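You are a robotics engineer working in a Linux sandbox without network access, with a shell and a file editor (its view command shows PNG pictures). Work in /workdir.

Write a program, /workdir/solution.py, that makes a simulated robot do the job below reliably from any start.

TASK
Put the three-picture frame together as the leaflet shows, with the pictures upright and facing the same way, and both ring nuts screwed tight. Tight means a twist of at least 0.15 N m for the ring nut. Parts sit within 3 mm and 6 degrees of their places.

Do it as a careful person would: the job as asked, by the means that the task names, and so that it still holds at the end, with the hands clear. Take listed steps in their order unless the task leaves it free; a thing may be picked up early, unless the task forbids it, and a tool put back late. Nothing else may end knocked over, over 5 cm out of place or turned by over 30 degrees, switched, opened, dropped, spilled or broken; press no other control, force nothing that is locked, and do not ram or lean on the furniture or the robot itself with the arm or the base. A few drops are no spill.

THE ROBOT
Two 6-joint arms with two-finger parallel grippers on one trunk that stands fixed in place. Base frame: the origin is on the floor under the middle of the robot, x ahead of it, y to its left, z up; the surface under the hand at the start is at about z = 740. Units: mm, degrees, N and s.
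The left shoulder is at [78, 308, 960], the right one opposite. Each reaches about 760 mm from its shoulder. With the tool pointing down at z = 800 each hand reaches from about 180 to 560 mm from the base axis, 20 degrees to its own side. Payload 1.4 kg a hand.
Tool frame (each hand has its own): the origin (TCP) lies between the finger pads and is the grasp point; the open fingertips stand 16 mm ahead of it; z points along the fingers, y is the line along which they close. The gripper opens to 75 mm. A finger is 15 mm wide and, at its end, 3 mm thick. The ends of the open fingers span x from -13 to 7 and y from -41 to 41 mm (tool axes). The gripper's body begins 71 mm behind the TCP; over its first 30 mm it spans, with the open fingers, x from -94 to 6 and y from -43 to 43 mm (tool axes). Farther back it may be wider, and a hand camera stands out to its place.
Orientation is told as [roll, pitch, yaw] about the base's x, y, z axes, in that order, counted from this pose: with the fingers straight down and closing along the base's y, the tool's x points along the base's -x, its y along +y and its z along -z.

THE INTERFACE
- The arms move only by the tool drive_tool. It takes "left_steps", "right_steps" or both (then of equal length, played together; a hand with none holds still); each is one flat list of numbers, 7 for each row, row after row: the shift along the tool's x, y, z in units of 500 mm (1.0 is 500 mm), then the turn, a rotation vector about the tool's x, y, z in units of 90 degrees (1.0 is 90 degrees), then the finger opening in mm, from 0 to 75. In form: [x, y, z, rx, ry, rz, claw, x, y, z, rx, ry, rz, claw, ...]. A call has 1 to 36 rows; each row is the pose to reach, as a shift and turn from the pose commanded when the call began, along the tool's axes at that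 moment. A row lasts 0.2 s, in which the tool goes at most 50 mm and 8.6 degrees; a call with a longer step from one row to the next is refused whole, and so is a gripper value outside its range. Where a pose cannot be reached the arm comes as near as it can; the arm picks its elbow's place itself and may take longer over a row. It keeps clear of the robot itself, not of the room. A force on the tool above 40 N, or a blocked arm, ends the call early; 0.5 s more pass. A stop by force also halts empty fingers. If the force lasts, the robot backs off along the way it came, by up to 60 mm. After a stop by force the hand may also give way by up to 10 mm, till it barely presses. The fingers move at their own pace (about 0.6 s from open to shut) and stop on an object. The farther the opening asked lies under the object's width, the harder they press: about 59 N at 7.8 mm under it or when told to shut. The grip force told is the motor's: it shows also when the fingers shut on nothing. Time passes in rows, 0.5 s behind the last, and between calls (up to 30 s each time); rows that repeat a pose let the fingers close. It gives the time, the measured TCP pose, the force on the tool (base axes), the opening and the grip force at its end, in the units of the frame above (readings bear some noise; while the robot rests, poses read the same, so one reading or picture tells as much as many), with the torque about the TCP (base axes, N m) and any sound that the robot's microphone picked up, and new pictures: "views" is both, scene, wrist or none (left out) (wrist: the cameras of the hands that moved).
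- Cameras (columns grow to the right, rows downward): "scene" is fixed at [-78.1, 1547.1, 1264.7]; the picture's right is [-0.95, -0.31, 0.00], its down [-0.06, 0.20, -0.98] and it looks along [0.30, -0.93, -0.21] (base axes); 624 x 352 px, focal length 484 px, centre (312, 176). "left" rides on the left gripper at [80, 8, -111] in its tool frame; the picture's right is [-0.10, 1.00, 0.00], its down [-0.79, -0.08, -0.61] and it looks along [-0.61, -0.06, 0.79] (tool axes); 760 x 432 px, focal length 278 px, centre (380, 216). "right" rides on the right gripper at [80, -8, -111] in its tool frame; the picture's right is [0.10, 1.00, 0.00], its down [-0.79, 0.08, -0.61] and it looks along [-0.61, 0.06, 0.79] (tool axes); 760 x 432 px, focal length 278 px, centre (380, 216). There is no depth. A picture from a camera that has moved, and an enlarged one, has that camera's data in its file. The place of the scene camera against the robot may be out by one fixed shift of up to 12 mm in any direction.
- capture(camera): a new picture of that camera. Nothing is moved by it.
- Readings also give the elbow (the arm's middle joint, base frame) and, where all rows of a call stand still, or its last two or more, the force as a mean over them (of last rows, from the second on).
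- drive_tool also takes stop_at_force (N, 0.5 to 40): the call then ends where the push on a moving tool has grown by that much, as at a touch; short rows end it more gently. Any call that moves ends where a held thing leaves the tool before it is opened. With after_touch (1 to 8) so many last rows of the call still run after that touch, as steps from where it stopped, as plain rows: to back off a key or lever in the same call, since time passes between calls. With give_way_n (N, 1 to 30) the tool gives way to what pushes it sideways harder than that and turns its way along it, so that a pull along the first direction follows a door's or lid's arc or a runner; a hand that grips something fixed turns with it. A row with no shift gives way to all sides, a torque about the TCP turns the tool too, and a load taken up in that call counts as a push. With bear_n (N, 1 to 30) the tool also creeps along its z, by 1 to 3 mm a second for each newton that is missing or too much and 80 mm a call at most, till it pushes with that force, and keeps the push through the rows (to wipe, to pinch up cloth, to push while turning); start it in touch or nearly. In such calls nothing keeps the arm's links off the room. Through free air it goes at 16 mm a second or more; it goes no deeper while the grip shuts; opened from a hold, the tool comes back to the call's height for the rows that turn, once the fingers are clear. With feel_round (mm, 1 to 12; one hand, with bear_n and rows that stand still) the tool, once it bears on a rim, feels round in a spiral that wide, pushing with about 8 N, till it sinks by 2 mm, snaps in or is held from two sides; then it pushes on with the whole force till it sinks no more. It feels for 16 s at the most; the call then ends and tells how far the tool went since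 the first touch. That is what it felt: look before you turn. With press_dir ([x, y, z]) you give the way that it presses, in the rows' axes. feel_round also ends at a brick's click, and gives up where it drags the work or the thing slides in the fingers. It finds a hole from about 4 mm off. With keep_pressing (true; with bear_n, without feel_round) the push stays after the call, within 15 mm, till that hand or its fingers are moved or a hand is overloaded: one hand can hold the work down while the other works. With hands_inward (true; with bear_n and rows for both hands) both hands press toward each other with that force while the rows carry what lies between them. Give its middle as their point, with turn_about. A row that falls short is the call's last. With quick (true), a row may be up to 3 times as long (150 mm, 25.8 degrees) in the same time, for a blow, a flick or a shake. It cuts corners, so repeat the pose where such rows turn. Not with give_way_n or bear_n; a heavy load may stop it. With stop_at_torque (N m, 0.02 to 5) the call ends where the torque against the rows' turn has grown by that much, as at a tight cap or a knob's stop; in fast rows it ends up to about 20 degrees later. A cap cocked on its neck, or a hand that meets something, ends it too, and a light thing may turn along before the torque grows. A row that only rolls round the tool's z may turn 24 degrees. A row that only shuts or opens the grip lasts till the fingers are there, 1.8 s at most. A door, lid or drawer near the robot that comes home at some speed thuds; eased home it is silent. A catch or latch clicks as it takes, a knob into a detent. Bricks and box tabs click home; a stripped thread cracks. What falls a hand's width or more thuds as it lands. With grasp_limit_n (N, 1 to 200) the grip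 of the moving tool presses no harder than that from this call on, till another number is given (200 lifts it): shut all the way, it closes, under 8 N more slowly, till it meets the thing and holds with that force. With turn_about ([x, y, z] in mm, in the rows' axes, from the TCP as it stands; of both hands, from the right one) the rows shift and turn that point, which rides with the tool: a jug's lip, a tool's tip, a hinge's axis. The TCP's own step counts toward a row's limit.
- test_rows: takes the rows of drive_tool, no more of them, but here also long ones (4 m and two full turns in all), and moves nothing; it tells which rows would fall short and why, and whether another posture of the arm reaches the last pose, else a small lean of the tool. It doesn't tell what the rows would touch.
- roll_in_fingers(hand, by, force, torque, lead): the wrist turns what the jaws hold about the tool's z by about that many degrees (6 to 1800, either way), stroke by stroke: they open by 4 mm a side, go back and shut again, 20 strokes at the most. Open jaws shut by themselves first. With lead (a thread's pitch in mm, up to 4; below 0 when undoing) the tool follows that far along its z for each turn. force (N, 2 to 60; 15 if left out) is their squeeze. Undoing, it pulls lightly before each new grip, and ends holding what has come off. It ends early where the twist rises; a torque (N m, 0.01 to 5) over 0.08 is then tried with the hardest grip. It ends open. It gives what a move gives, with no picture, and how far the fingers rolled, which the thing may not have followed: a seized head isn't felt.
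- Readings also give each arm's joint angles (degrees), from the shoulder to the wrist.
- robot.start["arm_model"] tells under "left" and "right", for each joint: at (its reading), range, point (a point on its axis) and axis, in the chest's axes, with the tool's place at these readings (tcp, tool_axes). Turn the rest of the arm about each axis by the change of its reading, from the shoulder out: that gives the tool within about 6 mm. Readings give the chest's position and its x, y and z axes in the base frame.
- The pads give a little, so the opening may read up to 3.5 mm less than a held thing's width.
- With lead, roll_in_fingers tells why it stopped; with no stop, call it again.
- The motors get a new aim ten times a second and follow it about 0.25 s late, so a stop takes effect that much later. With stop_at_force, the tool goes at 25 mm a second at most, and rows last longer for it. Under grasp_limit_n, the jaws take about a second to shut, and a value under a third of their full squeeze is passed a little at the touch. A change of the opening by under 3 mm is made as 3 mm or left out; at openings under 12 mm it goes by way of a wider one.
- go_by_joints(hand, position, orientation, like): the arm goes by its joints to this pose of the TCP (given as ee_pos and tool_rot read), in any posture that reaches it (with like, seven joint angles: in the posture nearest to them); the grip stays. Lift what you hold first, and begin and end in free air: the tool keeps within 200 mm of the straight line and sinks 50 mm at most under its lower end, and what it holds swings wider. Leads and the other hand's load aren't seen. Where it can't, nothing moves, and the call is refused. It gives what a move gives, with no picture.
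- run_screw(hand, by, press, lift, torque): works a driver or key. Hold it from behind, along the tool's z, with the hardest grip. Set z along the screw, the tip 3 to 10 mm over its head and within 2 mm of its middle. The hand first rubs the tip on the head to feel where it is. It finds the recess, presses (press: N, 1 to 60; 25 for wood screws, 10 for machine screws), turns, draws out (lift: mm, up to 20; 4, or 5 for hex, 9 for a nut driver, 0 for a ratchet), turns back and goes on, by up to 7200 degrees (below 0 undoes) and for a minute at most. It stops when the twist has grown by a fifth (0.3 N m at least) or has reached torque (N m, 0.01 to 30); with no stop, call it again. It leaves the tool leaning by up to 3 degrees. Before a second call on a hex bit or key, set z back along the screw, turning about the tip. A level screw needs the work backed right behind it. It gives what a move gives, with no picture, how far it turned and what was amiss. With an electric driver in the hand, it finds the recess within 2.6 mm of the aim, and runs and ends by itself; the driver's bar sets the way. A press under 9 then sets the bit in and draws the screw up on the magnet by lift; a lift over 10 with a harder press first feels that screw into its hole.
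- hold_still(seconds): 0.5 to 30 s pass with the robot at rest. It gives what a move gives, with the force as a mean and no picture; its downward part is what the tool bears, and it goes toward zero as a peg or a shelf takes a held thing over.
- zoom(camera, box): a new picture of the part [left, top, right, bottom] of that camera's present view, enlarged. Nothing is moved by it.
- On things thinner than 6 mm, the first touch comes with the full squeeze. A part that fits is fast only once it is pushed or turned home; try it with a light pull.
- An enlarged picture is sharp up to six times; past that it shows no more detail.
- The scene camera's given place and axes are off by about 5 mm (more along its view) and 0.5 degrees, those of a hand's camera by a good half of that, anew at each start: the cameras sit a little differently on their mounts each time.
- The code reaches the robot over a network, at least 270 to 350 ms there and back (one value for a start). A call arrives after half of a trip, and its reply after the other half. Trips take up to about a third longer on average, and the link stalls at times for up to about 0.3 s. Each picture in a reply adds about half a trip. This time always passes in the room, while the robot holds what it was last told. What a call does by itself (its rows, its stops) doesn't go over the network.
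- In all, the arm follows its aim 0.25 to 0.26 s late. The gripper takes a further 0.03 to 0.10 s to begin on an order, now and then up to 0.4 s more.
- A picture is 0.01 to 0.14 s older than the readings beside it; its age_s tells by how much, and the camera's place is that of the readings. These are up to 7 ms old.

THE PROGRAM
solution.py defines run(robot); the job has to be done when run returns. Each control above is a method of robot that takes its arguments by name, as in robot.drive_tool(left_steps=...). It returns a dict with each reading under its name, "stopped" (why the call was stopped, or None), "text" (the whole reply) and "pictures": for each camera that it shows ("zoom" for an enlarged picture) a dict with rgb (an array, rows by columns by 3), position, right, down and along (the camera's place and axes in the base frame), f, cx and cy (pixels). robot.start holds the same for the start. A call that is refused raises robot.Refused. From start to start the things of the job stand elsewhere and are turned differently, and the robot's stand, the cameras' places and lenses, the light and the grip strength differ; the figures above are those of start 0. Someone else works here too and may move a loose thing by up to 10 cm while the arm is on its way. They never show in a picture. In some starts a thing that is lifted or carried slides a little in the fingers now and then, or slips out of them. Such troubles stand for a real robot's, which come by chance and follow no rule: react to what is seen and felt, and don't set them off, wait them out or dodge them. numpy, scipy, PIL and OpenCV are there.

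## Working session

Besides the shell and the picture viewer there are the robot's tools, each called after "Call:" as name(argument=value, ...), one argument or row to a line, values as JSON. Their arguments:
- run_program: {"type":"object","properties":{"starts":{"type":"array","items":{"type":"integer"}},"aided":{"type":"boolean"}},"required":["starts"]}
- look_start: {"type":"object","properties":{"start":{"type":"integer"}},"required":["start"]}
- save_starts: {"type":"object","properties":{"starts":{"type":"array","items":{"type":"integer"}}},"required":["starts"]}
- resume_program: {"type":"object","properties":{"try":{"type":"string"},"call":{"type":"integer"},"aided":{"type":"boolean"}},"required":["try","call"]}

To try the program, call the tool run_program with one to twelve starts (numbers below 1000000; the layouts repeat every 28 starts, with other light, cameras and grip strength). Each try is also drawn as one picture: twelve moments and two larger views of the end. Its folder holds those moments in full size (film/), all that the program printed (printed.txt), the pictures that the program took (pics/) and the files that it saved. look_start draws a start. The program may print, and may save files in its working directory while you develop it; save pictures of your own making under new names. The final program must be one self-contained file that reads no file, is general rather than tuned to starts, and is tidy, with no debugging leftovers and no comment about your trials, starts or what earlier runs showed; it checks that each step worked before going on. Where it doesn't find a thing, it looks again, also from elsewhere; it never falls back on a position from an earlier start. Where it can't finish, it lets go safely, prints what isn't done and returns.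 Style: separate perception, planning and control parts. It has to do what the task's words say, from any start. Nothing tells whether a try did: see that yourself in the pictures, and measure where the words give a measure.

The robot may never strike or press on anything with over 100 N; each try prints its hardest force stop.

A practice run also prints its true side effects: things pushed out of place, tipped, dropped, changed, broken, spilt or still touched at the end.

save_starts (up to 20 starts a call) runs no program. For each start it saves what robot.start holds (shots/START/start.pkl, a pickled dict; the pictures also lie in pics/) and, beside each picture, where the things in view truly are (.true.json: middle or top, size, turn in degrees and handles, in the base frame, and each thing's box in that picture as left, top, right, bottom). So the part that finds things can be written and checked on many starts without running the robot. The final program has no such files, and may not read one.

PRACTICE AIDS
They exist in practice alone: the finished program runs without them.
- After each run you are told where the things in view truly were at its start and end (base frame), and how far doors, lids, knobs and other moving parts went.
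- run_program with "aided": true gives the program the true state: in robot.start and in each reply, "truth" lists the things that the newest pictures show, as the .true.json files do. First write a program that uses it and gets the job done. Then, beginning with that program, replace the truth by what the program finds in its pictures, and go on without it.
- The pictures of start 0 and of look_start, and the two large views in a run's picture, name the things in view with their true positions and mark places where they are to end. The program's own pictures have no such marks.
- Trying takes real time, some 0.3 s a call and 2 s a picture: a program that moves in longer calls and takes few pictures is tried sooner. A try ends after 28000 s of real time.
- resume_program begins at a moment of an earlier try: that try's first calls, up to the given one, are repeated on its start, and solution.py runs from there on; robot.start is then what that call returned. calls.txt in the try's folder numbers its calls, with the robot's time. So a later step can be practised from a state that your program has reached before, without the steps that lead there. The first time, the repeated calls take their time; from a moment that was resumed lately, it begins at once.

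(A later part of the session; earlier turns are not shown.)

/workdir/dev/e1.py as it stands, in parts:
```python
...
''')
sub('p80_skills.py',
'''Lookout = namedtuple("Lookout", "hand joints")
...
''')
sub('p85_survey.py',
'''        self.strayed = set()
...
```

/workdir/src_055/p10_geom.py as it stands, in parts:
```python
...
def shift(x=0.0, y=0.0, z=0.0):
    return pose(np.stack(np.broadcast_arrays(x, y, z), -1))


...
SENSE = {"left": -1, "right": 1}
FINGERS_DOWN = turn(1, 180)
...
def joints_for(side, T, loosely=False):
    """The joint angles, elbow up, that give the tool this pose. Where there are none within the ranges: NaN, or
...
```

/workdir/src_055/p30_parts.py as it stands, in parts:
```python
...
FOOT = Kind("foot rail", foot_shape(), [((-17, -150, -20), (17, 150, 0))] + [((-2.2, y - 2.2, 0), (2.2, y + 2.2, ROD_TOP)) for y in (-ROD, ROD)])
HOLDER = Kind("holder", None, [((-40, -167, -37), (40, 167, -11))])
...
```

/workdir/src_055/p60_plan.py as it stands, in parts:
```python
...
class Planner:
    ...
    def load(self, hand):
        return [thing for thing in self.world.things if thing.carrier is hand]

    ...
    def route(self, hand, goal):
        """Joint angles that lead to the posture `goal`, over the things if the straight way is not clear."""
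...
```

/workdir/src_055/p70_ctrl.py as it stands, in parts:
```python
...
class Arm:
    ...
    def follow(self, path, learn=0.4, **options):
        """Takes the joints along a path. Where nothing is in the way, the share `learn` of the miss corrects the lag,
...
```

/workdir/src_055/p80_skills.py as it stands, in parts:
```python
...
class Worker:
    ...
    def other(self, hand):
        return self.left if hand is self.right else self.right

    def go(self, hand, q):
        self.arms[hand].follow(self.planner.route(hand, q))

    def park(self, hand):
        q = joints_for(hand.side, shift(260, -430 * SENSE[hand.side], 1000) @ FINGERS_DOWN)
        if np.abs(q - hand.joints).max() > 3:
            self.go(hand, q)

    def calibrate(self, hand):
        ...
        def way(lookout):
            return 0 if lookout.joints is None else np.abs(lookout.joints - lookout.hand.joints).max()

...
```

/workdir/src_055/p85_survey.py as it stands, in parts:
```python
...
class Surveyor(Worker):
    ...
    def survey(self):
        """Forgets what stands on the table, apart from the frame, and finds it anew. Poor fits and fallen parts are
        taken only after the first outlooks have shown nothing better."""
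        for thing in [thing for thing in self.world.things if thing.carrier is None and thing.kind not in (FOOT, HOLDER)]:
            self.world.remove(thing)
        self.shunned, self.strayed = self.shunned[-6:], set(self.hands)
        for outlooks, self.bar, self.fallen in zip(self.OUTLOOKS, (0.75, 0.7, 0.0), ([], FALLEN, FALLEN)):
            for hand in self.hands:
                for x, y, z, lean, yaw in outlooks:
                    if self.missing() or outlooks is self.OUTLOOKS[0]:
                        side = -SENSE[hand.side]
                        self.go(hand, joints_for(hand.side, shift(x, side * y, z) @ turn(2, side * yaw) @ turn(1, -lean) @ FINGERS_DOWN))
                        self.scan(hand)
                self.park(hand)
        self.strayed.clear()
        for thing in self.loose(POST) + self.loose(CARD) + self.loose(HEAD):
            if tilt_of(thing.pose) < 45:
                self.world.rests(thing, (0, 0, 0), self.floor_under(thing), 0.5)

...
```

```bash
cd /workdir && python3 - <<'E'
import sys
sys.path.insert(0,'dev'); from sub import *
sub('p80_skills.py','''    def park(self, hand):
        q = joints_for(hand.side, shift(260, -430 * SENSE[hand.side], 1000) @ FINGERS_DOWN)
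        if np.abs(q - hand.joints).max() > 3:
            self.go(hand, q)
''','''    def park(self, hand, insist=True):
        """Takes a hand out of the way. If the other hand bars that way and holds nothing, it goes first."""
        q = joints_for(hand.side, shift(260, -430 * SENSE[hand.side], 1000) @ FINGERS_DOWN)
        if np.abs(q - hand.joints).max() > 3:
            try:
                path = self.planner.route(hand, q)
            except Trouble:
                if not insist or self.planner.load(self.other(hand)):
                    raise
                self.park(self.other(hand), False)
                path = self.planner.route(hand, q)
            self.arms[hand].follow(path)
''')
sub('p85_survey.py','''        self.shunned, self.strayed = self.shunned[-6:], set(self.hands)
''','''        self.shunned, self.strayed = self.shunned[-6:], set(self.hands)
''')
sub('p85_survey.py','''        for thing in [thing for thing in self.world.things if thing.carrier is None and thing.kind not in (FOOT, HOLDER)]:
''','''        for hand in self.hands:
            self.park(hand)
        for thing in [thing for thing in self.world.things if thing.carrier is None and thing.kind not in (FOOT, HOLDER)]:
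''')
E
cat mk.sh blob.sh src/dev_resume.py src/dev_tilt.py src/dev_full.py src/dev_truth.py; cat src/p10_geom.py
```

```text
#!/bin/bash
# ./mk.sh            -> the final single file (logging lines stripped)
# ./mk.sh dev files  -> development build
python3 - "$@" <<'P'
import sys, glob, re
parts = [open(f).read().strip('\n') for f in sorted(glob.glob('/workdir/src/p[0-9]*.py'))]
text = '\n\n\n'.join(parts) + '\n'
if len(sys.argv) > 1:
    text += ''.join(open(f).read() for f in ['/workdir/src/dev_base.py'] + sys.argv[1:])
else:
    text = ''.join(l for l in text.splitlines(True) if not re.match(r'\s*(note\(|note_discovery\(|report\(|step_done\(|SCORE\[)', l))
open('/workdir/solution.py', 'w').write(text)
P
cd /workdir && python3 -c "import solution"
#!/bin/bash
python3 -c "
import base64,zlib,sys
print('BLOB = %r' % base64.b64encode(zlib.compress(open('$1','rb').read(),9)).decode())" > src/dev_blob.py
def step_done(job, name):
    note('DONE c%d' % CALLS[0], 't%d' % LOG[-1]['t'], name); checkpoint(job, 'c%d' % CALLS[0]); NOTES.pop(); dump()
def run(robot):
    try:
        job = restore(robot, BLOB); job.link.read(robot.start); job.__dict__.setdefault('fallen', FALLEN)
        for name, step in job.steps()[FIRST:LAST]:
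            if not job.attempt(step): print('not done', name); break
            step_done(job, name)
        job.leave()
    except Exception: traceback.print_exc(); note('CRASH', traceback.format_exc()[-300:])
    finally: dump()
_steps = Assembly.steps
def steps_t(self):
    s = _steps(self); first = [True]; step = s[FIRST][1]
    def f():
        if first and first.pop():
            for a in self.arms.values(): a.jaws = a.hand.opening; a.synchronise()
            raise Trouble('test')
        step()
    s[FIRST] = (s[FIRST][0], f); return s
Assembly.steps = steps_t

_run = run
def step_done(job, name):
    note('DONE c%d' % CALLS[0], 't%d' % LOG[-1]['t'], name); checkpoint(job, 'c%d' % CALLS[0]); NOTES.pop(); dump_notes()
def on_trouble(job): pass
def dump_notes(): open('notes.txt', 'w').write('\n'.join(NOTES) + '\n')
def run(robot):
    try: _run(robot)
    except Exception: traceback.print_exc(); note('CRASH', traceback.format_exc()[-300:])
    finally: dump()
LOG = []
_send = Arm.send
def send_logged(self, poses, jaws=None, **options):
    r = _send(self, poses, jaws, **options); s = self.side
    LOG.append(dict(call=CALLS[0], side=s, cmd=self.commanded.copy(), q=self.hand.reading.copy(), F=r[s + '_force'], M=r[s + '_moment'], w=r[s + '_grip_width'], g=r[s + '_gripper_force'], t=r['time']))
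    return r
Arm.send = send_logged
_dump = dump
def dump():
    _dump(); pickle.dump(LOG, open('log.pkl', 'wb'))
np.set_printoptions(formatter={'float_kind': lambda x: '%.2f' % x})
def note(*a): NOTES.append(' '.join('%.2f' % x if isinstance(x, float) else str(x) for x in a))
def truth_survey(w):
    seen = {}
    for h in w.hands: w.park(h); w.calibrate(h)
    for h in w.hands:
        for x, y in ((450, 260), (520, 60)):
            w.go(h, w.planner.viewpoint(h, np.array([x, -SENSE[h.side] * y, 750.]), 400, room=150)); w.eyes[h].shoot()
            for t in TRUTH['last']: seen[t['name'], tuple(t['centre'])] = t
        w.park(h)
    W = w.world; w.posts, w.nuts, w.cards, w.trays = [], [], {}, []
    for (n, c), t in seen.items():
        if n == 'foot rail': w.foot = W.add(FOOT, shift(c[0], c[1], RAIL_TOP), spread(2, 2, .3, .1, .1, .5))
        flat = spread(2, 2, .3, .3, .3, 3)
        if n == 'grooved post': w.posts.append(W.add(POST, true_pose(t, POST), flat)); W.add(COLLAR, np.eye(4), 1e-4 * np.eye(6), w.posts[-1])
        if n.endswith('picture'): w.cards[n.split()[1]] = o = W.add(CARD, true_pose(t, CARD), flat); W.add(STAND, np.eye(4), 1e-4 * np.eye(6), o)
        if n == 'head rail': w.head = W.add(HEAD, true_pose(t, HEAD) @ turn(2, 0), flat)
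        if n == 'ring nut': w.nuts.append(W.add(NUT, true_pose(t, NUT, -1) @ turn(2, 180), spread([2] * 3, [4] * 3)))
        if n.endswith('tray'): w.trays.append(W.add(TRAY, shift(c[0], c[1], TABLE) @ turn(2, t['yaw'] + 90), np.eye(6)))
        if n == 'frame post tray':
            for y in (-40, 50): W.add(PEG, shift(70, y, 5), np.eye(6), w.trays[-1])
        if n == 'picture frame leaflet': W.add(Kind('leaflet', None, [((-70, -215, 0), (70, 215, 270))]), shift(c[0], c[1], TABLE) @ turn(2, t['yaw'] + 90), np.eye(6))
def truth_of(name, near):
    c = [t for t in TRUTH.get('last', []) if t['name'] == name]
    t = min(c, key=lambda t: np.linalg.norm(np.array(t['centre']) - near)) if c else None
    return t and (t['centre'], t['yaw'], t['tilt'])
import copy
class _P(pickle.Pickler):
    def persistent_id(self, o):
        if isinstance(o, Kind): return ('kind', o.name, o.bounds)
        if o is ROBOT[0]: return ('robot',)
        if isinstance(o, type) and globals().get(o.__name__) is o: return ('class', o.__name__)
class _U(pickle.Unpickler):
    def persistent_load(self, p):
        if p[0] == 'robot': return ROBOT[0]
        if p[0] == 'class': return globals()[p[1]]
        return next((k for k in globals().values() if isinstance(k, Kind) and k.name == p[1]), None) or Kind(p[1], None, p[2])
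ROBOT = [None]
def checkpoint(w, name):
    ROBOT[0] = w.link.robot; note('CHECKPOINT', name, 'call', CALLS[0])
    with open(name + '.pkl', 'wb') as f: _P(f).dump((w, CALLS[0]))
def restore(robot, blob):
    import io, base64, zlib
    ROBOT[0] = robot; w, CALLS[0] = _U(io.BytesIO(zlib.decompress(base64.b64decode(blob)))).load(); return w
SCORE = [0]
NAMES = {'foot rail': 'foot rail', 'leaflet': 'leaflet', 'tray': 'tray', 'head rail': 'head rail', 'post': 'grooved post', 'picture': ' picture', 'ring nut': 'ring nut'}
def note_discovery(hand, kind, shot, ground, fit, fits, seen, blockers):
    shot.jpg = cv2.imencode('.jpg', shot.rgb[..., ::-1], [1, 97, cv2.IMWRITE_JPEG_SAMPLING_FACTOR, cv2.IMWRITE_JPEG_SAMPLING_FACTOR_444])[1]
    VIEWS.append(dict(jpg=shot.jpg, f=shot.f, cx=shot.centre[0] + .5, cy=shot.centre[1] + .5, name=kind.name, side=hand.side, expected=inv(hand.camera) @ ground @ CLUES[kind].rests[0], doubt=np.eye(6), blockers=blockers,
                      seen=fit.seen, support=fit.support, found=True, opening=hand.opening, camera=hand.camera, reading=hand.reading.copy(), call=CALLS[0], ground=ground))
    tr = [t for t in TRUTH.get('last', []) if t['name'].endswith(NAMES[kind.name])]
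    t = min(tr, key=lambda t: np.hypot(*(ground[:2, 3] - t['centre'][:2]))) if tr else None
    note('D v%d' % (len(VIEWS) - 1), hand.side[0], kind.name, 'score %.2f' % SCORE[0], '' if fit.found else 'LOST', 'sup', np.sort([f.support for f in fits])[::-1][:3], fit.pieces, 'at %d,%d' % tuple(ground[:2, 3]),
         'tilt %.0f' % tilt_of(seen), 'dz %.0f' % (seen[2, 3] - ground[2, 3]), 'true %.0f' % np.hypot(*(ground[:2, 3] - t['centre'][:2])) if t else '')
ALL = {}
_call2 = Link.call
def call_truth(self, control, **k):
    r = _call2(self, control, **k)
    for t in r.get('truth') or []: ALL[t['name'], tuple(t['centre'])] = t
    return r
Link.call = call_truth
def report(w):
    for th in w.world.things:
        if th.kind.name in NAMES:
            c = apply(th.pose, th.kind.middle); tr = [t for t in ALL.values() if t['name'].endswith(NAMES[th.kind.name])]
            t = min(tr, key=lambda t: np.hypot(*(c[:2] - t['centre'][:2]))) if tr else None
            if t: note('R', th.kind.name, c - t['centre'], 'yaw %.0f' % wrap(yaw_of(th.pose) - t['yaw'] - 90, 180), 'tilt %.0f/%d' % (tilt_of(th.pose), t['tilt']), t['name'][:14] if th.kind is CARD else '', '%.0f' % th.hue if th.kind is CARD else '')
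            else: note('R', th.kind.name, c, yaw_of(th.pose))
    note('R missing', [k.name for k in w.missing()])
"""Assembles the three-picture frame with two soft arms, guided by the hand cameras.

Units are mm and degrees. A pose is a 4 x 4 matrix, in the base frame unless its name says otherwise; most of the
geometry also takes stacks of poses. A nudge is a six-vector: a shift and a rotation vector along a pose's own axes.
"""
import itertools
from collections import namedtuple
from contextlib import suppress
from dataclasses import dataclass, replace
from functools import cached_property, lru_cache, partial

import cv2
import numpy as np
from scipy.linalg import block_diag
from scipy.spatial.transform import Rotation

# ======================================================================================================================
# Geometry
# ======================================================================================================================

EX, EY, EZ = np.eye(3)


def pose(p=(0, 0, 0), R=np.eye(3)):
    p, R = np.asarray(p, float), np.asarray(R, float)
    T = np.zeros(np.broadcast_shapes(p.shape[:-1], R.shape[:-2]) + (4, 4))
    T[..., :3, :3], T[..., :3, 3], T[..., 3, 3] = R, p, 1
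    return T


def shift(x=0.0, y=0.0, z=0.0):
    return pose(np.stack(np.broadcast_arrays(x, y, z), -1))


def turn(axis, degrees):
    """A pure rotation about the axis 0, 1 or 2."""
    c, s = np.cos(np.radians(degrees)), np.sin(np.radians(degrees))
    i, j = (axis + 1) % 3, (axis + 2) % 3
    T = pose(np.zeros(np.shape(degrees) + (3,)))
    T[..., i, i], T[..., i, j], T[..., j, i], T[..., j, j] = c, -s, s, c
    return T


def inv(T):
    R = np.swapaxes(T[..., :3, :3], -1, -2)
    return pose(-(R @ T[..., :3, 3:])[..., 0], R)


def apply(T, points):
    moved = np.asarray(points, float) @ np.swapaxes(T[..., :3, :3], -1, -2)
    return moved + (T[..., None, :3, 3] if T.ndim > 2 else T[:3, 3])


def nudge(d):
    d = np.asarray(d, float)
    return pose(d[..., :3], Rotation.from_rotvec(d[..., 3:], degrees=True).as_matrix())


def offset(A, B):
    """The nudge that takes A to B."""
    D = inv(A) @ B
    return np.concatenate([D[..., :3, 3], Rotation.from_matrix(D[..., :3, :3]).as_rotvec(degrees=True)], -1)


def adjoint(T):
    """Turns a nudge of the pose T into the same motion as a nudge of the frame that T is given in."""
    R, p = T[:3, :3], T[:3, 3]
    return np.block([[R, np.radians(np.cross(p, R.T).T)], [np.zeros((3, 3)), R]])


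def spread(*sigmas):
    return np.diag(np.square(np.hstack(sigmas).astype(float)))


def recast(doubt, T):
    """The covariance of nudges of the pose T, as that of nudges of the frame that T is given in."""
    return adjoint(T) @ doubt @ adjoint(T).T


def unit(v):
    return v / np.maximum(np.linalg.norm(v, axis=-1, keepdims=True), 1e-9)


def tilt_of(T):
    return np.degrees(np.arccos(np.clip(T[..., 2, 2], -1, 1)))


def yaw_of(T):
    return np.degrees(np.arctan2(-T[..., 0, 1], T[..., 1, 1]))


def wrap(degrees, period=360.0):
    return (degrees + period / 2) % period - period / 2


def lattice(*axes):
    return np.stack(np.meshgrid(*axes, indexing="ij"), -1).reshape(-1, len(axes)).astype(float)


def corners_of(box):
    return lattice(*np.transpose(box))


def stack(poses):
    return np.concatenate([np.reshape(T, (-1, 4, 4)) for T in poses])


def stepped(poses, mm, degrees):
    """The straight legs that lead on from the first pose through the others, in steps no longer than these."""
    legs = offset(poses[:-1], poses[1:])
    counts = (np.linalg.norm(legs.reshape(-1, 2, 3), axis=2) / (mm, degrees)).max(1).astype(int) + 1
    return stack([start @ nudge(np.outer(np.arange(1, n + 1) / n, leg)) for start, leg, n in zip(poses, legs, counts)])


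# ======================================================================================================================
# The robot's build
# ======================================================================================================================

SENSE = {"left": -1, "right": 1}
FINGERS_DOWN = turn(1, 180)
JOINT_AXES = (2, 1, 1, 1, 0, 2)
JOINT_ZEROS = np.array([0, 0, 90, 90, 90, 0])
JOINT_PLACES = np.array([(0, 0, 0), (20, 0, 0), (0, 0, 264), (245, 0, 60), (0, 0, -74), (0, 0, 0)], float)
JOINT_RANGES = np.array([(-140, -80, 26, -83, 8, -112), (165, 110, 168, 83, 172, 112)], float)
FLANGE = shift(-44, 0, -166.3) @ FINGERS_DOWN
LINK_WEIGHTS = np.array([0, 11.8, 9.8, 4.4, 3.9, 6.9])
LINK_MIDDLES = np.array([(0, 0, 0), (0, 0, 132), (125, 0, 55), (20, 0, -50), (0, 0, -35), (-10, 0, -70)], float)
WIDEST = 75.0


def shoulder(side):
    return np.array([60.0, -300.0 * SENSE[side], 960.0])


def joint_senses(side):
    s = SENSE[side]
    return np.array([s, 1, 1, 1, -s, -s])


def joint_turns(side, q):
    angles = (np.asarray(q, float) - JOINT_ZEROS) * joint_senses(side)
    return [turn(axis, angles[..., k]) for k, axis in enumerate(JOINT_AXES)]


def links(side, q, seats=pose(JOINT_PLACES)):
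    """The poses of the six joints and, last, of the tool; `seats` tells how each joint sits on the one before."""
    poses = [pose(shoulder(side))]
    for seat, rotation in zip(seats, joint_turns(side, q)):
        poses.append(poses[-1] @ seat @ rotation)
    return np.stack(poses[1:] + [poses[-1] @ FLANGE], -3)


def tool_at(side, q):
    return links(side, q)[..., 6, :, :]


def joints_for(side, T, loosely=False):
    """The joint angles, elbow up, that give the tool this pose. Where there are none within the ranges: NaN, or
    with `loosely` some that come near it."""
    wrist = T @ inv(FLANGE)
    x, y, z = np.moveaxis(wrist[..., :3, 3] - shoulder(side), -1, 0)
    azimuth = np.degrees(np.arctan2(y, x))
    R = turn(2, -azimuth) @ wrist
    pitch = np.arctan2(R[..., 0, 2], R[..., 2, 2])
    out, up = np.hypot(x, y) - 20 + 74 * np.sin(pitch), z + 74 * np.cos(pitch)
    upper, fore = 264, np.hypot(245, 60)
    bend = (out ** 2 + up ** 2 - upper ** 2 - fore ** 2) / (2 * upper * fore)
    bend = np.arccos(np.clip(bend, -1, 1))
    lift = np.arctan2(out, up) - np.arctan2(fore * np.sin(bend), upper + fore * np.cos(bend))
    elbow = bend + np.arctan2(60, 245)
    angles = np.stack([np.radians(azimuth), lift, elbow - np.pi / 2, pitch + np.pi / 2 - lift - elbow,
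                       np.arcsin(np.clip(-R[..., 1, 2], -1, 1)), np.arctan2(R[..., 1, 0], R[..., 1, 1])], -1)
    q = np.degrees(angles) * joint_senses(side) + JOINT_ZEROS
    allowed = np.all((q >= JOINT_RANGES[0]) & (q <= JOINT_RANGES[1]), -1)
    return np.where(allowed[..., None] | loosely, q, np.nan)


def joint_jacobian(side, q):
    """The nudge of the tool for one degree of each joint."""
    poses = links(side, q)
    return np.stack([adjoint(inv(poses[6]) @ poses[k])[:, 3 + axis] for k, axis in enumerate(JOINT_AXES)], 1) * joint_senses(side)


def weight_torques(side, q):
    """Roughly the torques, in N m, with which the arm's own weight loads its joints."""
    poses = links(side, q)[..., :6, :3, :]
    middles = (poses[..., :3] @ LINK_MIDDLES[..., None])[..., 0] + poses[..., 3]
    torques = []
    for k, axis in enumerate(JOINT_AXES):
        lever = ((middles[..., k:, :] - poses[..., k:k + 1, :, 3]) * LINK_WEIGHTS[k:, None]).sum(-2) / 1000
        torques.append((np.cross(lever, -EZ) * poses[..., k, :, axis]).sum(-1))
    return np.stack(torques, -1) * joint_senses(side)


def camera_mount(side):
    """The hand camera's drawn pose on the tool; its axes are the picture's right, its down and the way it looks."""
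    s = -SENSE[side]
    axes = np.array([[-0.0975 * s, 0.995, 0], [-0.786, -0.077 * s, -0.613], [-0.61, -0.06 * s, 0.79]]).T
    return pose((80, 8 * s, -111), Rotation.from_matrix(axes).as_matrix())


def finger_section(z):
    """A finger's far end along the tool's x, and its thickness, at this height along the tool's z."""
    return np.interp(z, (-56, -44, -28, -8, 16), (-94, -94, -52, -30, -7)), np.interp(z, (-56, -20, -8, 16), (25, 10, 6.5, 3))


def gripper_boxes(opening):
    """Boxes in the tool frame that enclose the hand, apart from its camera."""
    boxes = [((-94, -max(43, opening / 2 + 25), -101), (7, max(43, opening / 2 + 25), -50)), ((-82, -38, -200), (-6, 38, -101))]
    levels = (16, 12, 8, 4, 0, -6, -12, -20, -28, -36, -50)
    for front, back in zip(levels, levels[1:]):
        far, thickness = finger_section(back)
        boxes += [((far, opening / 2, back), (7, opening / 2 + thickness, front)),
                  ((far, -opening / 2 - thickness, back), (7, -opening / 2, front))]
    return np.array(boxes, float)


@lru_cache(maxsize=32)
def gripper_balls(opening):
    """Balls (x, y, z, radius) in the tool frame that stand for the whole hand in clearance checks."""
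    balls = []
    for z in (16, 12, 8, 4, 0, -5, -10, -16, -22, -28, -34, -39, -44, -50):
        far, thickness = finger_section(z)
        across = (far, 7) if z < 16 else (far, -2.5, 2.5, 7)
        balls += [(x, s * y, z, 0) for x in across for y in (opening / 2, opening / 2 + thickness) for s in (-1, 1)]
    balls += [(x, y, z, 8) for x in np.linspace(-88, 0, 7) for y in np.linspace(-37, 37, 6) for z in (-60, -90)]
    balls += [(x, 0, -122, r) for x, r in ((88, 22), (60, 16), (35, 16), (10, 16))]
    balls += [(-44, 0, -120, 36), (-44, 0, -166, 48), (-44, 0, -215, 48)]
    return np.array(balls, float)
```

```bash
cd /workdir && cat src/p20_fit.py src/p30_parts.py
```

```text
# ======================================================================================================================
# Perception: fitting the outlines of known shapes to pictures
# ======================================================================================================================

# The way in which the colour changes on leaving a thing across its edge. ANY has no fixed way; NONE is not used.
NONE, ANY, DARK, TEAL, BRASS, GOLD, PALE, INK = range(-1, 7)
TINTS = np.array([[0, 0, 0], [0.4, 0.4, 0.2], [0.7, -0.28, -0.28], [-0.25, -0.25, 0.8], [-0.5, -0.5, 0.3],
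                  [-0.15, -0.3, -0.55], [0.25, 0.35, 0.4]], np.float32)
OPPONENT = np.array([[1 / 3, 0.8, 0.4], [1 / 3, -0.8, 0.4], [1 / 3, 0.0, -0.8]], np.float32)


class Shot:
    """One picture, whole or enlarged, with the pixel maths of its camera."""

    def __init__(self, picture):
        self.rgb = np.asarray(picture["rgb"])[..., :3]
        self.f = float(picture["f"])
        self.centre = np.array([picture["cx"], picture["cy"]], float) - 0.5
        self.size = np.array(self.rgb.shape[1::-1], float)
        self.smooth = cv2.GaussianBlur(self.rgb.astype(np.float32), (0, 0), 0.7)
        self._edge_maps = {}

    def project(self, points):
        return self.f * points[..., :2] / np.maximum(points[..., 2:], 1.0) + self.centre

    def rays(self, pixels):
        pixels = np.asarray(pixels, float)
        return np.concatenate([(pixels - self.centre) / self.f, np.ones(pixels.shape[:-1] + (1,))], -1)

    def inside(self, pixels, margin=0.0):
        return np.all((pixels >= margin) & (pixels <= self.size - 1 - margin), axis=-1)

    def lookup(self, image, pixels):
        u = np.rint(np.clip(pixels, 0, self.size - 1)).astype(int)
        return image[u[..., 1], u[..., 0]]

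    def edge_maps(self, tint, blur):
        """For twelve outward directions: how well an edge of this tint is supported within `blur` pixels."""
        if (tint, 0) not in self._edge_maps:
            image = cv2.GaussianBlur(self.smooth, (0, 0), 0.7)
            value = image.mean(2) if tint == ANY else image @ TINTS[tint]
            gx, gy = (cv2.Sobel(value, cv2.CV_32F, i, 1 - i, scale=0.125) for i in (1, 0))
            size = np.hypot(gx, gy) + 1e-6
            contrast = (size / (cv2.blur(image.mean(2), (7, 7)) + 25)) ** 2
            strength = 255 * contrast / (contrast + 0.035 ** 2)
            maps = []
            for angle in np.arange(12, dtype=np.float32) * np.float32(np.pi / 6):
                agree = (gx * np.cos(angle) + gy * np.sin(angle)) / size
                agree = np.square(agree if tint == ANY else np.maximum(agree, 0))
                maps.append((strength * agree * agree * agree).astype(np.uint8))
            self._edge_maps[tint, 0] = maps
        if (tint, blur) not in self._edge_maps:
            reach, box = np.ones((blur | 1, blur | 1), np.uint8), (int(1.2 * blur) | 1,) * 2
            self._edge_maps[tint, blur] = np.array([cv2.blur(cv2.blur(cv2.dilate(m, reach), box), box) for m in self._edge_maps[tint, 0]])
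        return self._edge_maps[tint, blur]


class Shape:
    """Straight edges and cylinders that show in a picture, and the boxes that hide what lies behind them.
    No picture tells the shape's pose better than to `mm` and `degrees`."""

    def __init__(self, mm=0.08, degrees=0.08):
        self.edges, self.cylinders, self.boxes = [], [], np.zeros((0, 2, 3))
        self.error = spread([mm] * 3, [degrees] * 3)

    def ridge(self, a, b, face, other, tint, crease=NONE):
        """A convex edge between two faces; `crease` is its tint where both of them show."""
        self.edges.append((np.array([a, b], float), np.array([face, other], float), tint, crease, False))

    def mark(self, a, b, face, outward, tint):
        """A border within one face, or of a face whose neighbour does not matter."""
        self.edges.append((np.array([a, b], float), np.array([face, outward], float), tint, tint, True))

    def patch(self, corners, face, tint):
        """The border of a patch whose corners run counter-clockwise about the normal of its face."""
        for a, b in zip(corners, np.roll(corners, -1, 0)):
            self.mark(a, b, face, np.cross(b - a, face), tint)

    def loft(self, rings, tint, crease=NONE):
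        """A body through counter-clockwise rings of corners, from the lowest ring to the highest."""
        rings = np.asarray(rings, float)
        ahead = np.roll(rings, -1, 1)
        sides = unit(np.cross((ahead - rings)[:-1], np.diff(rings, axis=0)))
        faces = np.concatenate([np.broadcast_to(-EZ, rings[:1].shape), sides, np.broadcast_to(EZ, rings[:1].shape)])
        for level, k in np.ndindex(*rings.shape[:2]):
            self.ridge(rings[level, k], ahead[level, k], faces[level, k], faces[level + 1, k], tint, crease)
            if level < len(sides) and np.cross(sides[level, k - 1], sides[level, k])[2] > 0:
                self.ridge(rings[level, k], rings[level + 1, k], sides[level, k - 1], sides[level, k], tint, crease)

    def cylinder(self, a, b, radius, tint):
        self.cylinders.append((np.array([a, b], float), radius, tint))

    def solid(self, low, high):
        self.boxes = np.concatenate([self.boxes, [[low, high]]])

    @cached_property
    def _edge_table(self):
        return [np.array(column) for column in zip(*self.edges)]

    def outline(self, eye):
        """The edges seen from this point: their ends, ordered so that the outside lies to the left, and their tints."""
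        ends, faces, tints, creases, flat = self._edge_table
        facing = np.einsum("nfi,ni->nf", faces, unit(eye - ends.mean(1)))
        both = ~flat & (facing.min(1) > 0.02)
        tints = np.where(both, creases, tints)
        keep = np.where(flat, facing[:, 0] > 0.1, facing.max(1) > 0.02) & (tints != NONE)
        ends, out, tints = ends[keep], np.where((flat | both)[:, None], faces[:, 1], faces.sum(1))[keep], tints[keep]
        if self.cylinders:
            axes, radii, kinds = (np.array(column) for column in zip(*self.cylinders))
            along, toward = unit(axes[:, 1] - axes[:, 0]), eye - axes[:, 0]
            toward = toward - along * (along * toward).sum(1, keepdims=True)
            near = np.minimum(radii / np.linalg.norm(toward, axis=1), 0.99)[:, None]
            for sign in (-1, 1):
                aside = radii[:, None] * (near * unit(toward) + sign * np.sqrt(1 - near ** 2) * np.cross(along, unit(toward)))
                ends, out, tints = np.r_[ends, axes + aside[:, None]], np.r_[out, aside], np.r_[tints, kinds]
        ordered = (np.cross(ends[:, 1] - ends[:, 0], ends[:, 0] - eye) * out).sum(1) > 0
        return np.where(ordered[:, None, None], ends, ends[:, ::-1]), tints


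def hidden(points, blockers):
    """Which points, given in the camera, lie behind one of the blockers: (pose in the camera, boxes, growth)."""
    result = np.zeros(len(points), bool)
    for seen, boxes, grow in blockers:
        back = inv(seen)
        eye, ray = back[:3, 3], back[:3, :3] @ points.T
        ray = np.where(np.abs(ray) < 1e-6, 1e-6, ray)[:, None]
        a, b = (boxes[:, 0] - grow - eye).T[..., None] / ray, (boxes[:, 1] + grow - eye).T[..., None] / ray
        enter, leave = np.minimum(a, b).max(0), np.maximum(a, b).min(0)
        result |= ((enter < leave) & (enter < 1) & (enter > 0)).any(0)
    return result


def visible_pieces(shape, seen, shot, blockers, length=None):
    """Cuts the outline of a shape, at the pose `seen` in the camera, into pieces of about `length` pixels."""
    length = length or 14 * (shot.f / 278) ** 0.5
    ends, tints = shape.outline(inv(seen)[:3, 3])
    rays = unit(apply(seen, ends))
    span = shot.f * np.linalg.norm(np.cross(rays[:, 0], rays[:, 1]), axis=1)
    counts = np.where(span > 3, np.minimum(span // length + 1, 200), 0).astype(int)
    edge = np.repeat(np.arange(len(ends)), counts)
    index = np.arange(len(edge)) - np.repeat(np.cumsum(counts) - counts, counts)
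    trim = np.minimum(0.2, (1.5 + shot.f / 600) / span[edge])[:, None]
    along = trim + (1 - 2 * trim) * (index[:, None] + (0, 1)) / counts[edge, None]
    pieces = ends[edge, :1] + along[..., None] * (ends[edge, 1:] - ends[edge, :1])
    points = apply(seen, pieces.reshape(-1, 3))
    good = (points[:, 2] > 20) & shot.inside(shot.project(points), 3)
    good[good] = ~hidden(points[good], [(seen, shape.boxes, -0.4)] + blockers)
    good = good.reshape(-1, 2).all(1)
    return pieces[good], tints[edge[good]]


def outward(ends):
    return unit(ends[..., 1, :] - ends[..., 0, :]) @ np.array([[0.0, -1.0], [1.0, 0.0]])


def pixel_jacobian(shot, seen, points, normals):
    """Pixels that each point moves along its normal for a unit nudge of the shape."""
    c = apply(seen, points)
    pull = shot.f / c[:, 2:] * np.c_[normals, -(normals * c[:, :2]).sum(1) / c[:, 2]] @ seen[:3, :3]
    return np.c_[pull, np.radians(np.cross(points, pull))]


def edge_candidates(shot, ends, tints, reach, count=4):
    """The strongest edges across each piece: their outward distances from it in pixels and their strengths."""
    along = np.linspace(0, 1, 10)[None, :, None, None]
    across = np.arange(-reach - 2, reach + 2.01, 0.5)
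    grid = (ends[:, None, None, 0] * (1 - along) + ends[:, None, None, 1] * along
            + across[:, None] * outward(ends)[:, None, None])
    flat = grid.reshape(-1, len(across), 2).astype(np.float32)
    strip = cv2.remap(shot.smooth, flat[..., 0], flat[..., 1], cv2.INTER_CUBIC, borderMode=cv2.BORDER_REPLICATE)
    profile = strip.reshape(len(ends), 10, -1, 3).mean(1)
    profile = cv2.GaussianBlur(profile, (0, 1), sigmaX=1.0 if shot.f < 500 else 2.0, borderType=cv2.BORDER_REPLICATE)
    change = profile[:, 2:] - profile[:, :-2]
    slope = np.where(tints[:, None] == ANY, np.linalg.norm(change @ OPPONENT, axis=2),
                     np.einsum("nwc,nc->nw", change, TINTS[tints]))
    left, mid, right = slope[:, :-2], slope[:, 1:-1], slope[:, 2:]
    size = np.where((mid > left) & (mid >= right) & (mid > 0), mid / (profile[:, 2:-2].mean(2) + 25), 0)
    where = across[2:-2] + 0.25 * (left - right) / np.minimum(left - 2 * mid + right, -1e-6)
    best = np.argsort(-size, axis=1)[:, :count]
    size = np.take_along_axis(size, best, 1)
    return np.where(size > 0, np.take_along_axis(where, best, 1), 0), size ** 2 / (size ** 2 + 0.022 ** 2)


class Fit:
    """A shape's pose in the camera, the information (inverse covariance) that the picture gave about it,
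    the share of its outline that was found, and the number of pieces in that outline."""

    def __init__(self, seen, information=np.zeros((6, 6)), support=0.0, pieces=0):
        self.seen, self.information, self.support, self.pieces = seen, information, support, pieces


def refine(shape, seen, shot, blockers, doubt, prior, slack=(1.6, 0.8, 0.5)):
    """Pulls the outline onto the edges nearby. `doubt` is the covariance of the pose `prior`; `slack` tells
    how far off, in mm, edges are looked for in each round."""
    stiffness = np.linalg.inv(doubt)
    fit = Fit(seen)
    for give in slack:
        pieces, tints = visible_pieces(shape, seen, shot, blockers)
        if len(pieces) < 3:
            return Fit(seen)
        ends = shot.project(apply(seen, pieces))
        per_mm = shot.f / apply(seen, pieces.mean(1))[:, 2]
        where, strength = edge_candidates(shot, ends, tints, int(np.clip(2.5 * give * np.median(per_mm), 3, 40)))
        J = pixel_jacobian(shot, seen, pieces.mean(1), outward(ends))
        noise = 1.5 * np.hypot(0.35, 0.08 * per_mm)
        home, step = offset(seen, prior), np.zeros(6)
        for part in np.linspace(0, 1, 10):
            sigma = (np.maximum(give * per_mm, noise) ** (1 - part) * noise ** part)[:, None]
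            weight = strength * np.exp(-0.5 * ((where - (J @ step)[:, None]) / sigma) ** 2)
            weight /= weight.sum(1, keepdims=True) + 0.15
            scaled = weight * (1.5 / sigma) ** 2
            information = J.T @ (scaled.sum(1)[:, None] * J)
            step = np.linalg.solve(information + stiffness, J.T @ (scaled * where).sum(1) + stiffness @ home)
        seen = seen @ nudge(step)
        fit = Fit(seen, information, float(weight.sum(1).mean() / 0.87), len(J))
    return fit


def search(shape, seen, shot, blockers, doubt, blurs, tries=600):
    """Random search, within the covariance `doubt`, for the pose whose outline lies best on edges."""
    rng = np.random.default_rng(0)
    stiffness = np.linalg.inv(doubt)
    steps = rng.multivariate_normal(np.zeros(6), doubt, 4 * tries)
    best = seen
    for blur in blurs:
        pieces, tints = visible_pieces(shape, best, shot, blockers, 10)
        if len(pieces) < 4:
            break
        keep = np.unique(np.linspace(0, len(pieces) - 1, 130).astype(int))
        pieces, tints = pieces[keep], tints[keep]
        ends = shot.project(apply(seen @ nudge(steps), pieces.reshape(-1, 3))).reshape(len(steps), -1, 2, 2)
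        normals, middle = outward(ends), ends.mean(2)
        direction = np.rint(np.arctan2(normals[..., 1], normals[..., 0]) * 6 / np.pi).astype(int) % 12
        u = np.rint(np.clip(middle, 0, shot.size - 1)).astype(int)
        hits = np.zeros(direction.shape)
        for tint in np.unique(tints):
            k = tints == tint
            hits[:, k] = shot.edge_maps(tint, blur)[direction[:, k], u[:, k, 1], u[:, k, 0]] / 255
        score = np.where(shot.inside(middle), hits, 0.25).mean(1) - 0.004 * np.einsum("ni,ij,nj->n", steps, stiffness, steps)
        elite = steps[np.argsort(-score)[:30]]
        scatter = rng.multivariate_normal(np.zeros(6), 0.5 * np.cov(elite.T) + 1e-3 * doubt, tries)
        steps = np.r_[elite, elite[(30 * rng.random(tries) ** 2).astype(int)] + scatter * rng.choice([0.3, 1.0], (tries, 1))]
        best = seen @ nudge(elite[0])
    return best


def fit_shape(shape, expected, shot, blockers, doubt):
    """The best fit near the expected pose; a search comes first where the outline may lie far from it."""
    pieces, _ = visible_pieces(shape, expected, shot, blockers)
    if len(pieces) < 4:
        return Fit(expected)
    J = pixel_jacobian(shot, expected, pieces.mean(1), outward(shot.project(apply(expected, pieces))))
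    pixels = np.sqrt(np.einsum("ni,ij,nj->n", J, doubt, J).mean())
    loose = pixels * apply(expected, pieces.mean(1))[:, 2].mean() / shot.f > 0.6
    fit = refine(shape, expected, shot, blockers, doubt, expected, (1.6, 0.8, 0.5) if loose else (0.8, 0.5))
    if loose or fit.support < 0.7:
        blurs = (25, 15, 15, 9, 9, 5, 5, 3) if pixels > 20 else (15, 9, 9, 5, 5, 3) if pixels > 6 else (9, 5, 5, 3)
        other = refine(shape, search(shape, expected, shot, blockers, 1.5 * doubt, blurs), shot, blockers, doubt, expected)
        if other.support > fit.support + 0.02 and other.pieces > 0.5 * fit.pieces:
            return other
    return fit


# ======================================================================================================================
# The things of the job. Seen from the robot, x runs through the finished frame, y along it and z up.
# ======================================================================================================================

TABLE = 740.0
FLOOR_GIVE = 4.5
RAIL_TOP = 777.0
SOCKET_DEPTH = 10.0
POST_HEIGHT = 86.0
SOCKETS = (-121.6, -40.55, 40.55, 121.6)
ROD = 141.1
ROD_TOP = 96.0
HEAD_SEAT, HEAD_TOP = 70.8, 86.8
THREAD_START = 91.2
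THREAD_PITCH = 0.8
RING, RING_WIDTH, BARREL_WIDTH = np.array([0, 0, 25.2]), 24.0, 16.0


def ring_of(points, z):
    return np.c_[points, np.full(len(points), z)]


def rectangle(x, y):
    return np.array([(x, -y), (x, y), (-x, y), (-x, -y)], float)


def circle(radius, count=24):
    angles = np.arange(count) * 2 * np.pi / count
    return radius * np.c_[np.cos(angles), np.sin(angles)]


def finger_shape(opening):
    """The tips of both fingers, in the tool frame."""
    shape = Shape()
    for s in (-1, 1):
        y = s * opening / 2
        shape.mark((6.3, y, 15.1), (-5.2, y, 15.1), -EZ, -s * EY, DARK)
        shape.mark((-5.2, y, 15.1), (-24.9, y, -8.9), EX, -s * EY, DARK)
        shape.mark((6.3, y + s * 3.12, 13.1), (6.3, y + s * 8.06, -14.9), EX, s * EY, DARK)
        shape.mark((6.3, y, 15.1), (6.3, y + s * 3, 15.1), EX, EZ, DARK)
    return shape


def foot_shape():
    """The foot rail in its holder, from the middle of its top face."""
    shape = Shape()
    shape.solid((-17, -150, -20), (17, 150, 0))
    for s in (-1, 1):
        shape.ridge((s * 17, -150, 0), (s * 17, 150, 0), EZ, s * EX, DARK)
        shape.ridge((-17, s * 149.8, 0), (17, s * 149.8, 0), EZ, s * EY, DARK, ANY)
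        shape.mark((s * 17, -140, -2), (s * 17, 140, -2), s * EX, EZ, GOLD)
        shape.mark((s * 17.6, -148, -10), (s * 17.6, 148, -10), s * EX, -EZ, DARK)
        shape.cylinder((0, s * ROD, 3), (0, s * ROD, 81), 2.17, BRASS)
        shape.cylinder((0, s * ROD, 84), (0, s * ROD, 93), 2.4, BRASS)
        shape.solid((-1.8, s * ROD - 1.8, 0), (1.8, s * ROD + 1.8, ROD_TOP))
    for y in SOCKETS:
        shape.patch(ring_of(rectangle(10.35, 9.3) + (0, y), 0), EZ, DARK)
    return shape


def post_shape():
    """A post from the middle of its lower end; the grooves face along y."""
    shape, x, y, slot, floor = Shape(), 10, 8.95, 3.35, 4.85
    half = np.array([(x, y), (slot, y), (slot, floor), (-slot, floor), (-slot, y), (-x, y)])
    shape.loft([ring_of(np.r_[half, -half], z) for z in (0, POST_HEIGHT)], TEAL, ANY)
    shape.solid((slot, -y, 0), (x, y, POST_HEIGHT))
    shape.solid((-x, -y, 0), (-slot, y, POST_HEIGHT))
    shape.solid((-x, -floor, 0), (x, floor, POST_HEIGHT))
    return shape


def card_shape():
    """A picture from the middle of its lower edge; it faces along -x."""
    shape = Shape()
    shape.loft([ring_of(rectangle(2.5, 35), z) for z in (0, 70)], ANY, ANY)
    shape.solid((-2.5, -35, 0), (2.5, 35, 70))
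    return shape


def head_shape():
    """The head rail from the middle of its underside."""
    shape = Shape()
    shape.loft([ring_of(rectangle(17, 150), z) for z in (0, 16)], DARK, ANY)
    shape.solid((-17, -150, 0), (17, 150, 16))
    for s in (-1, 1):
        shape.patch(ring_of(circle(3.4, 10) + (0, s * ROD), 16), EZ, DARK)
        shape.mark((s * 17, -140, 12.2), (s * 17, 140, 12.2), s * EX, EZ, GOLD)
    return shape


def nut_shape():
    """A ring nut from the middle of its seating face; one looks through its ring along x."""
    shape = Shape()
    shape.loft([ring_of(circle(radius), z) for radius, z in ((7.2, 0), (7.95, 0.75), (7.95, 13.2), (7.2, 13.95))], BRASS)
    for x, y in ((5.4, 5.4), (7.1, 2.8), (2.8, 7.1)):
        shape.solid((-x, -y, 0), (x, y, 13.95))
    ring = np.c_[np.zeros(12), circle(10, 12)] + RING
    for a, b in zip(ring, np.roll(ring, -1, 0)):
        if (a + b)[2] / 2 > 16.5:
            shape.cylinder(a, b, 2.03, BRASS)
    return shape


def tray_shape():
    """A tray from the middle of its underside."""
    shape = Shape(1.5, 0.5)
    shape.loft([ring_of(rectangle(161, 101), 0), ring_of(rectangle(165, 105), 11)], PALE)
    return shape


def leaflet_shape():
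    """The leaflet, which stands like a tent, from the middle of the table under it."""
    shape = Shape(2.0, 0.7)
    corners = np.array([(-96, 210, 0), (-96, -210, 0), (37, -210, 265), (37, 210, 265)], float)
    face = unit(np.array([-265.0, 0, 133]))
    for a, b in ((0, 1), (1, 2), (3, 0)):
        shape.mark(corners[a], corners[b], face, np.cross(corners[b] - corners[a], face), PALE)
    return shape


class Kind:
    """What things of one sort share: outline, boxes that hide (screen) and boxes to keep clear of (bounds)."""

    def __init__(self, name, shape, bounds):
        self.name, self.shape, self.bounds = name, shape, np.array(bounds, float)
        self.screen = shape.boxes if shape and len(shape.boxes) else self.bounds
        low, high = self.bounds[:, 0].min(0), self.bounds[:, 1].max(0)
        self.middle, self.half, self.size = (low + high) / 2, (high - low) / 2, (high - low).max()

    @cached_property
    def balls(self):
        """Points along the edges of the bounds, and balls (x, y, z, radius) that fill them."""
        balls = []
        for low, high in self.bounds:
            radius = (high - low).min() / 2
            steps = [np.linspace(a + radius, b - radius, int(np.ceil((b - a - 2 * radius) / 9)) + 1) for a, b in zip(low, high)]
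            balls.append(ring_of(list(itertools.product(*steps)), radius))
            balls += [ring_of(np.linspace(a, b, int(np.abs(a - b).sum() / 14) + 2), 0)
                      for a, b in itertools.combinations(corners_of((low, high)), 2) if np.count_nonzero(a - b) == 1]
        return np.unique(np.concatenate(balls), axis=0)


FOOT = Kind("foot rail", foot_shape(), [((-17, -150, -20), (17, 150, 0))] + [((-2.2, y - 2.2, 0), (2.2, y + 2.2, ROD_TOP)) for y in (-ROD, ROD)])
HOLDER = Kind("holder", None, [((-40, -167, -37), (40, 167, -11))])
POST = Kind("post", post_shape(), [((-10, -9, 0), (10, 9, POST_HEIGHT))])
CARD = Kind("picture", card_shape(), [((-2.5, -35, 0), (2.5, 35, 70))])
HEAD = Kind("head rail", head_shape(), [((-17, -150, 0), (17, 150, 16))])
NUT = Kind("ring nut", nut_shape(), [((-8, -8, 0), (8, 8, 14)), ((-2, -12, 14), (2, 12, 37))])
COLLAR = Kind("collar", None, [((-17, -16, -3), (17, 16, 13))])
STAND = Kind("picture stand", None, [((-10.5, -43, -3), (10.5, 43, 15))])
TRAY = Kind("tray", tray_shape(), [((-165, -105, 0), (165, 105, 5 - FLOOR_GIVE))]
            + [((x - 3, -105, 0), (x + 3, 105, 12 - FLOOR_GIVE)) for x in (-162, 162)]
            + [((-165, y - 3, 0), (165, y + 3, 12 - FLOOR_GIVE)) for y in (-102, 102)])
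PEG = Kind("peg", None, [((-3.3, -3.3, 0), (3.3, 3.3, 10))])
LEAFLET = Kind("leaflet", leaflet_shape(), [((-96 + 16 * k, -210, 0), (96, 210, 33 * (k + 1))) for k in range(8)])

SUPPORTS = {FOOT: HOLDER, POST: COLLAR, CARD: STAND}
LEFT_FIXTURES = [(kind, shift(x, y, 5)) for kind, x in ((COLLAR, -100), (COLLAR, -30), (PEG, 70)) for y in (-40, 50)]
RIGHT_FIXTURES = [(STAND, shift(x, -36, 5)) for x in (-100, 0, 100)]
LYING = shift(z=11.15) @ turn(1, 105)
LYING_POSTS = shift(-43, 0, 9.5) @ turn(1, 90) @ turn(2, np.array([0, 90]))
```

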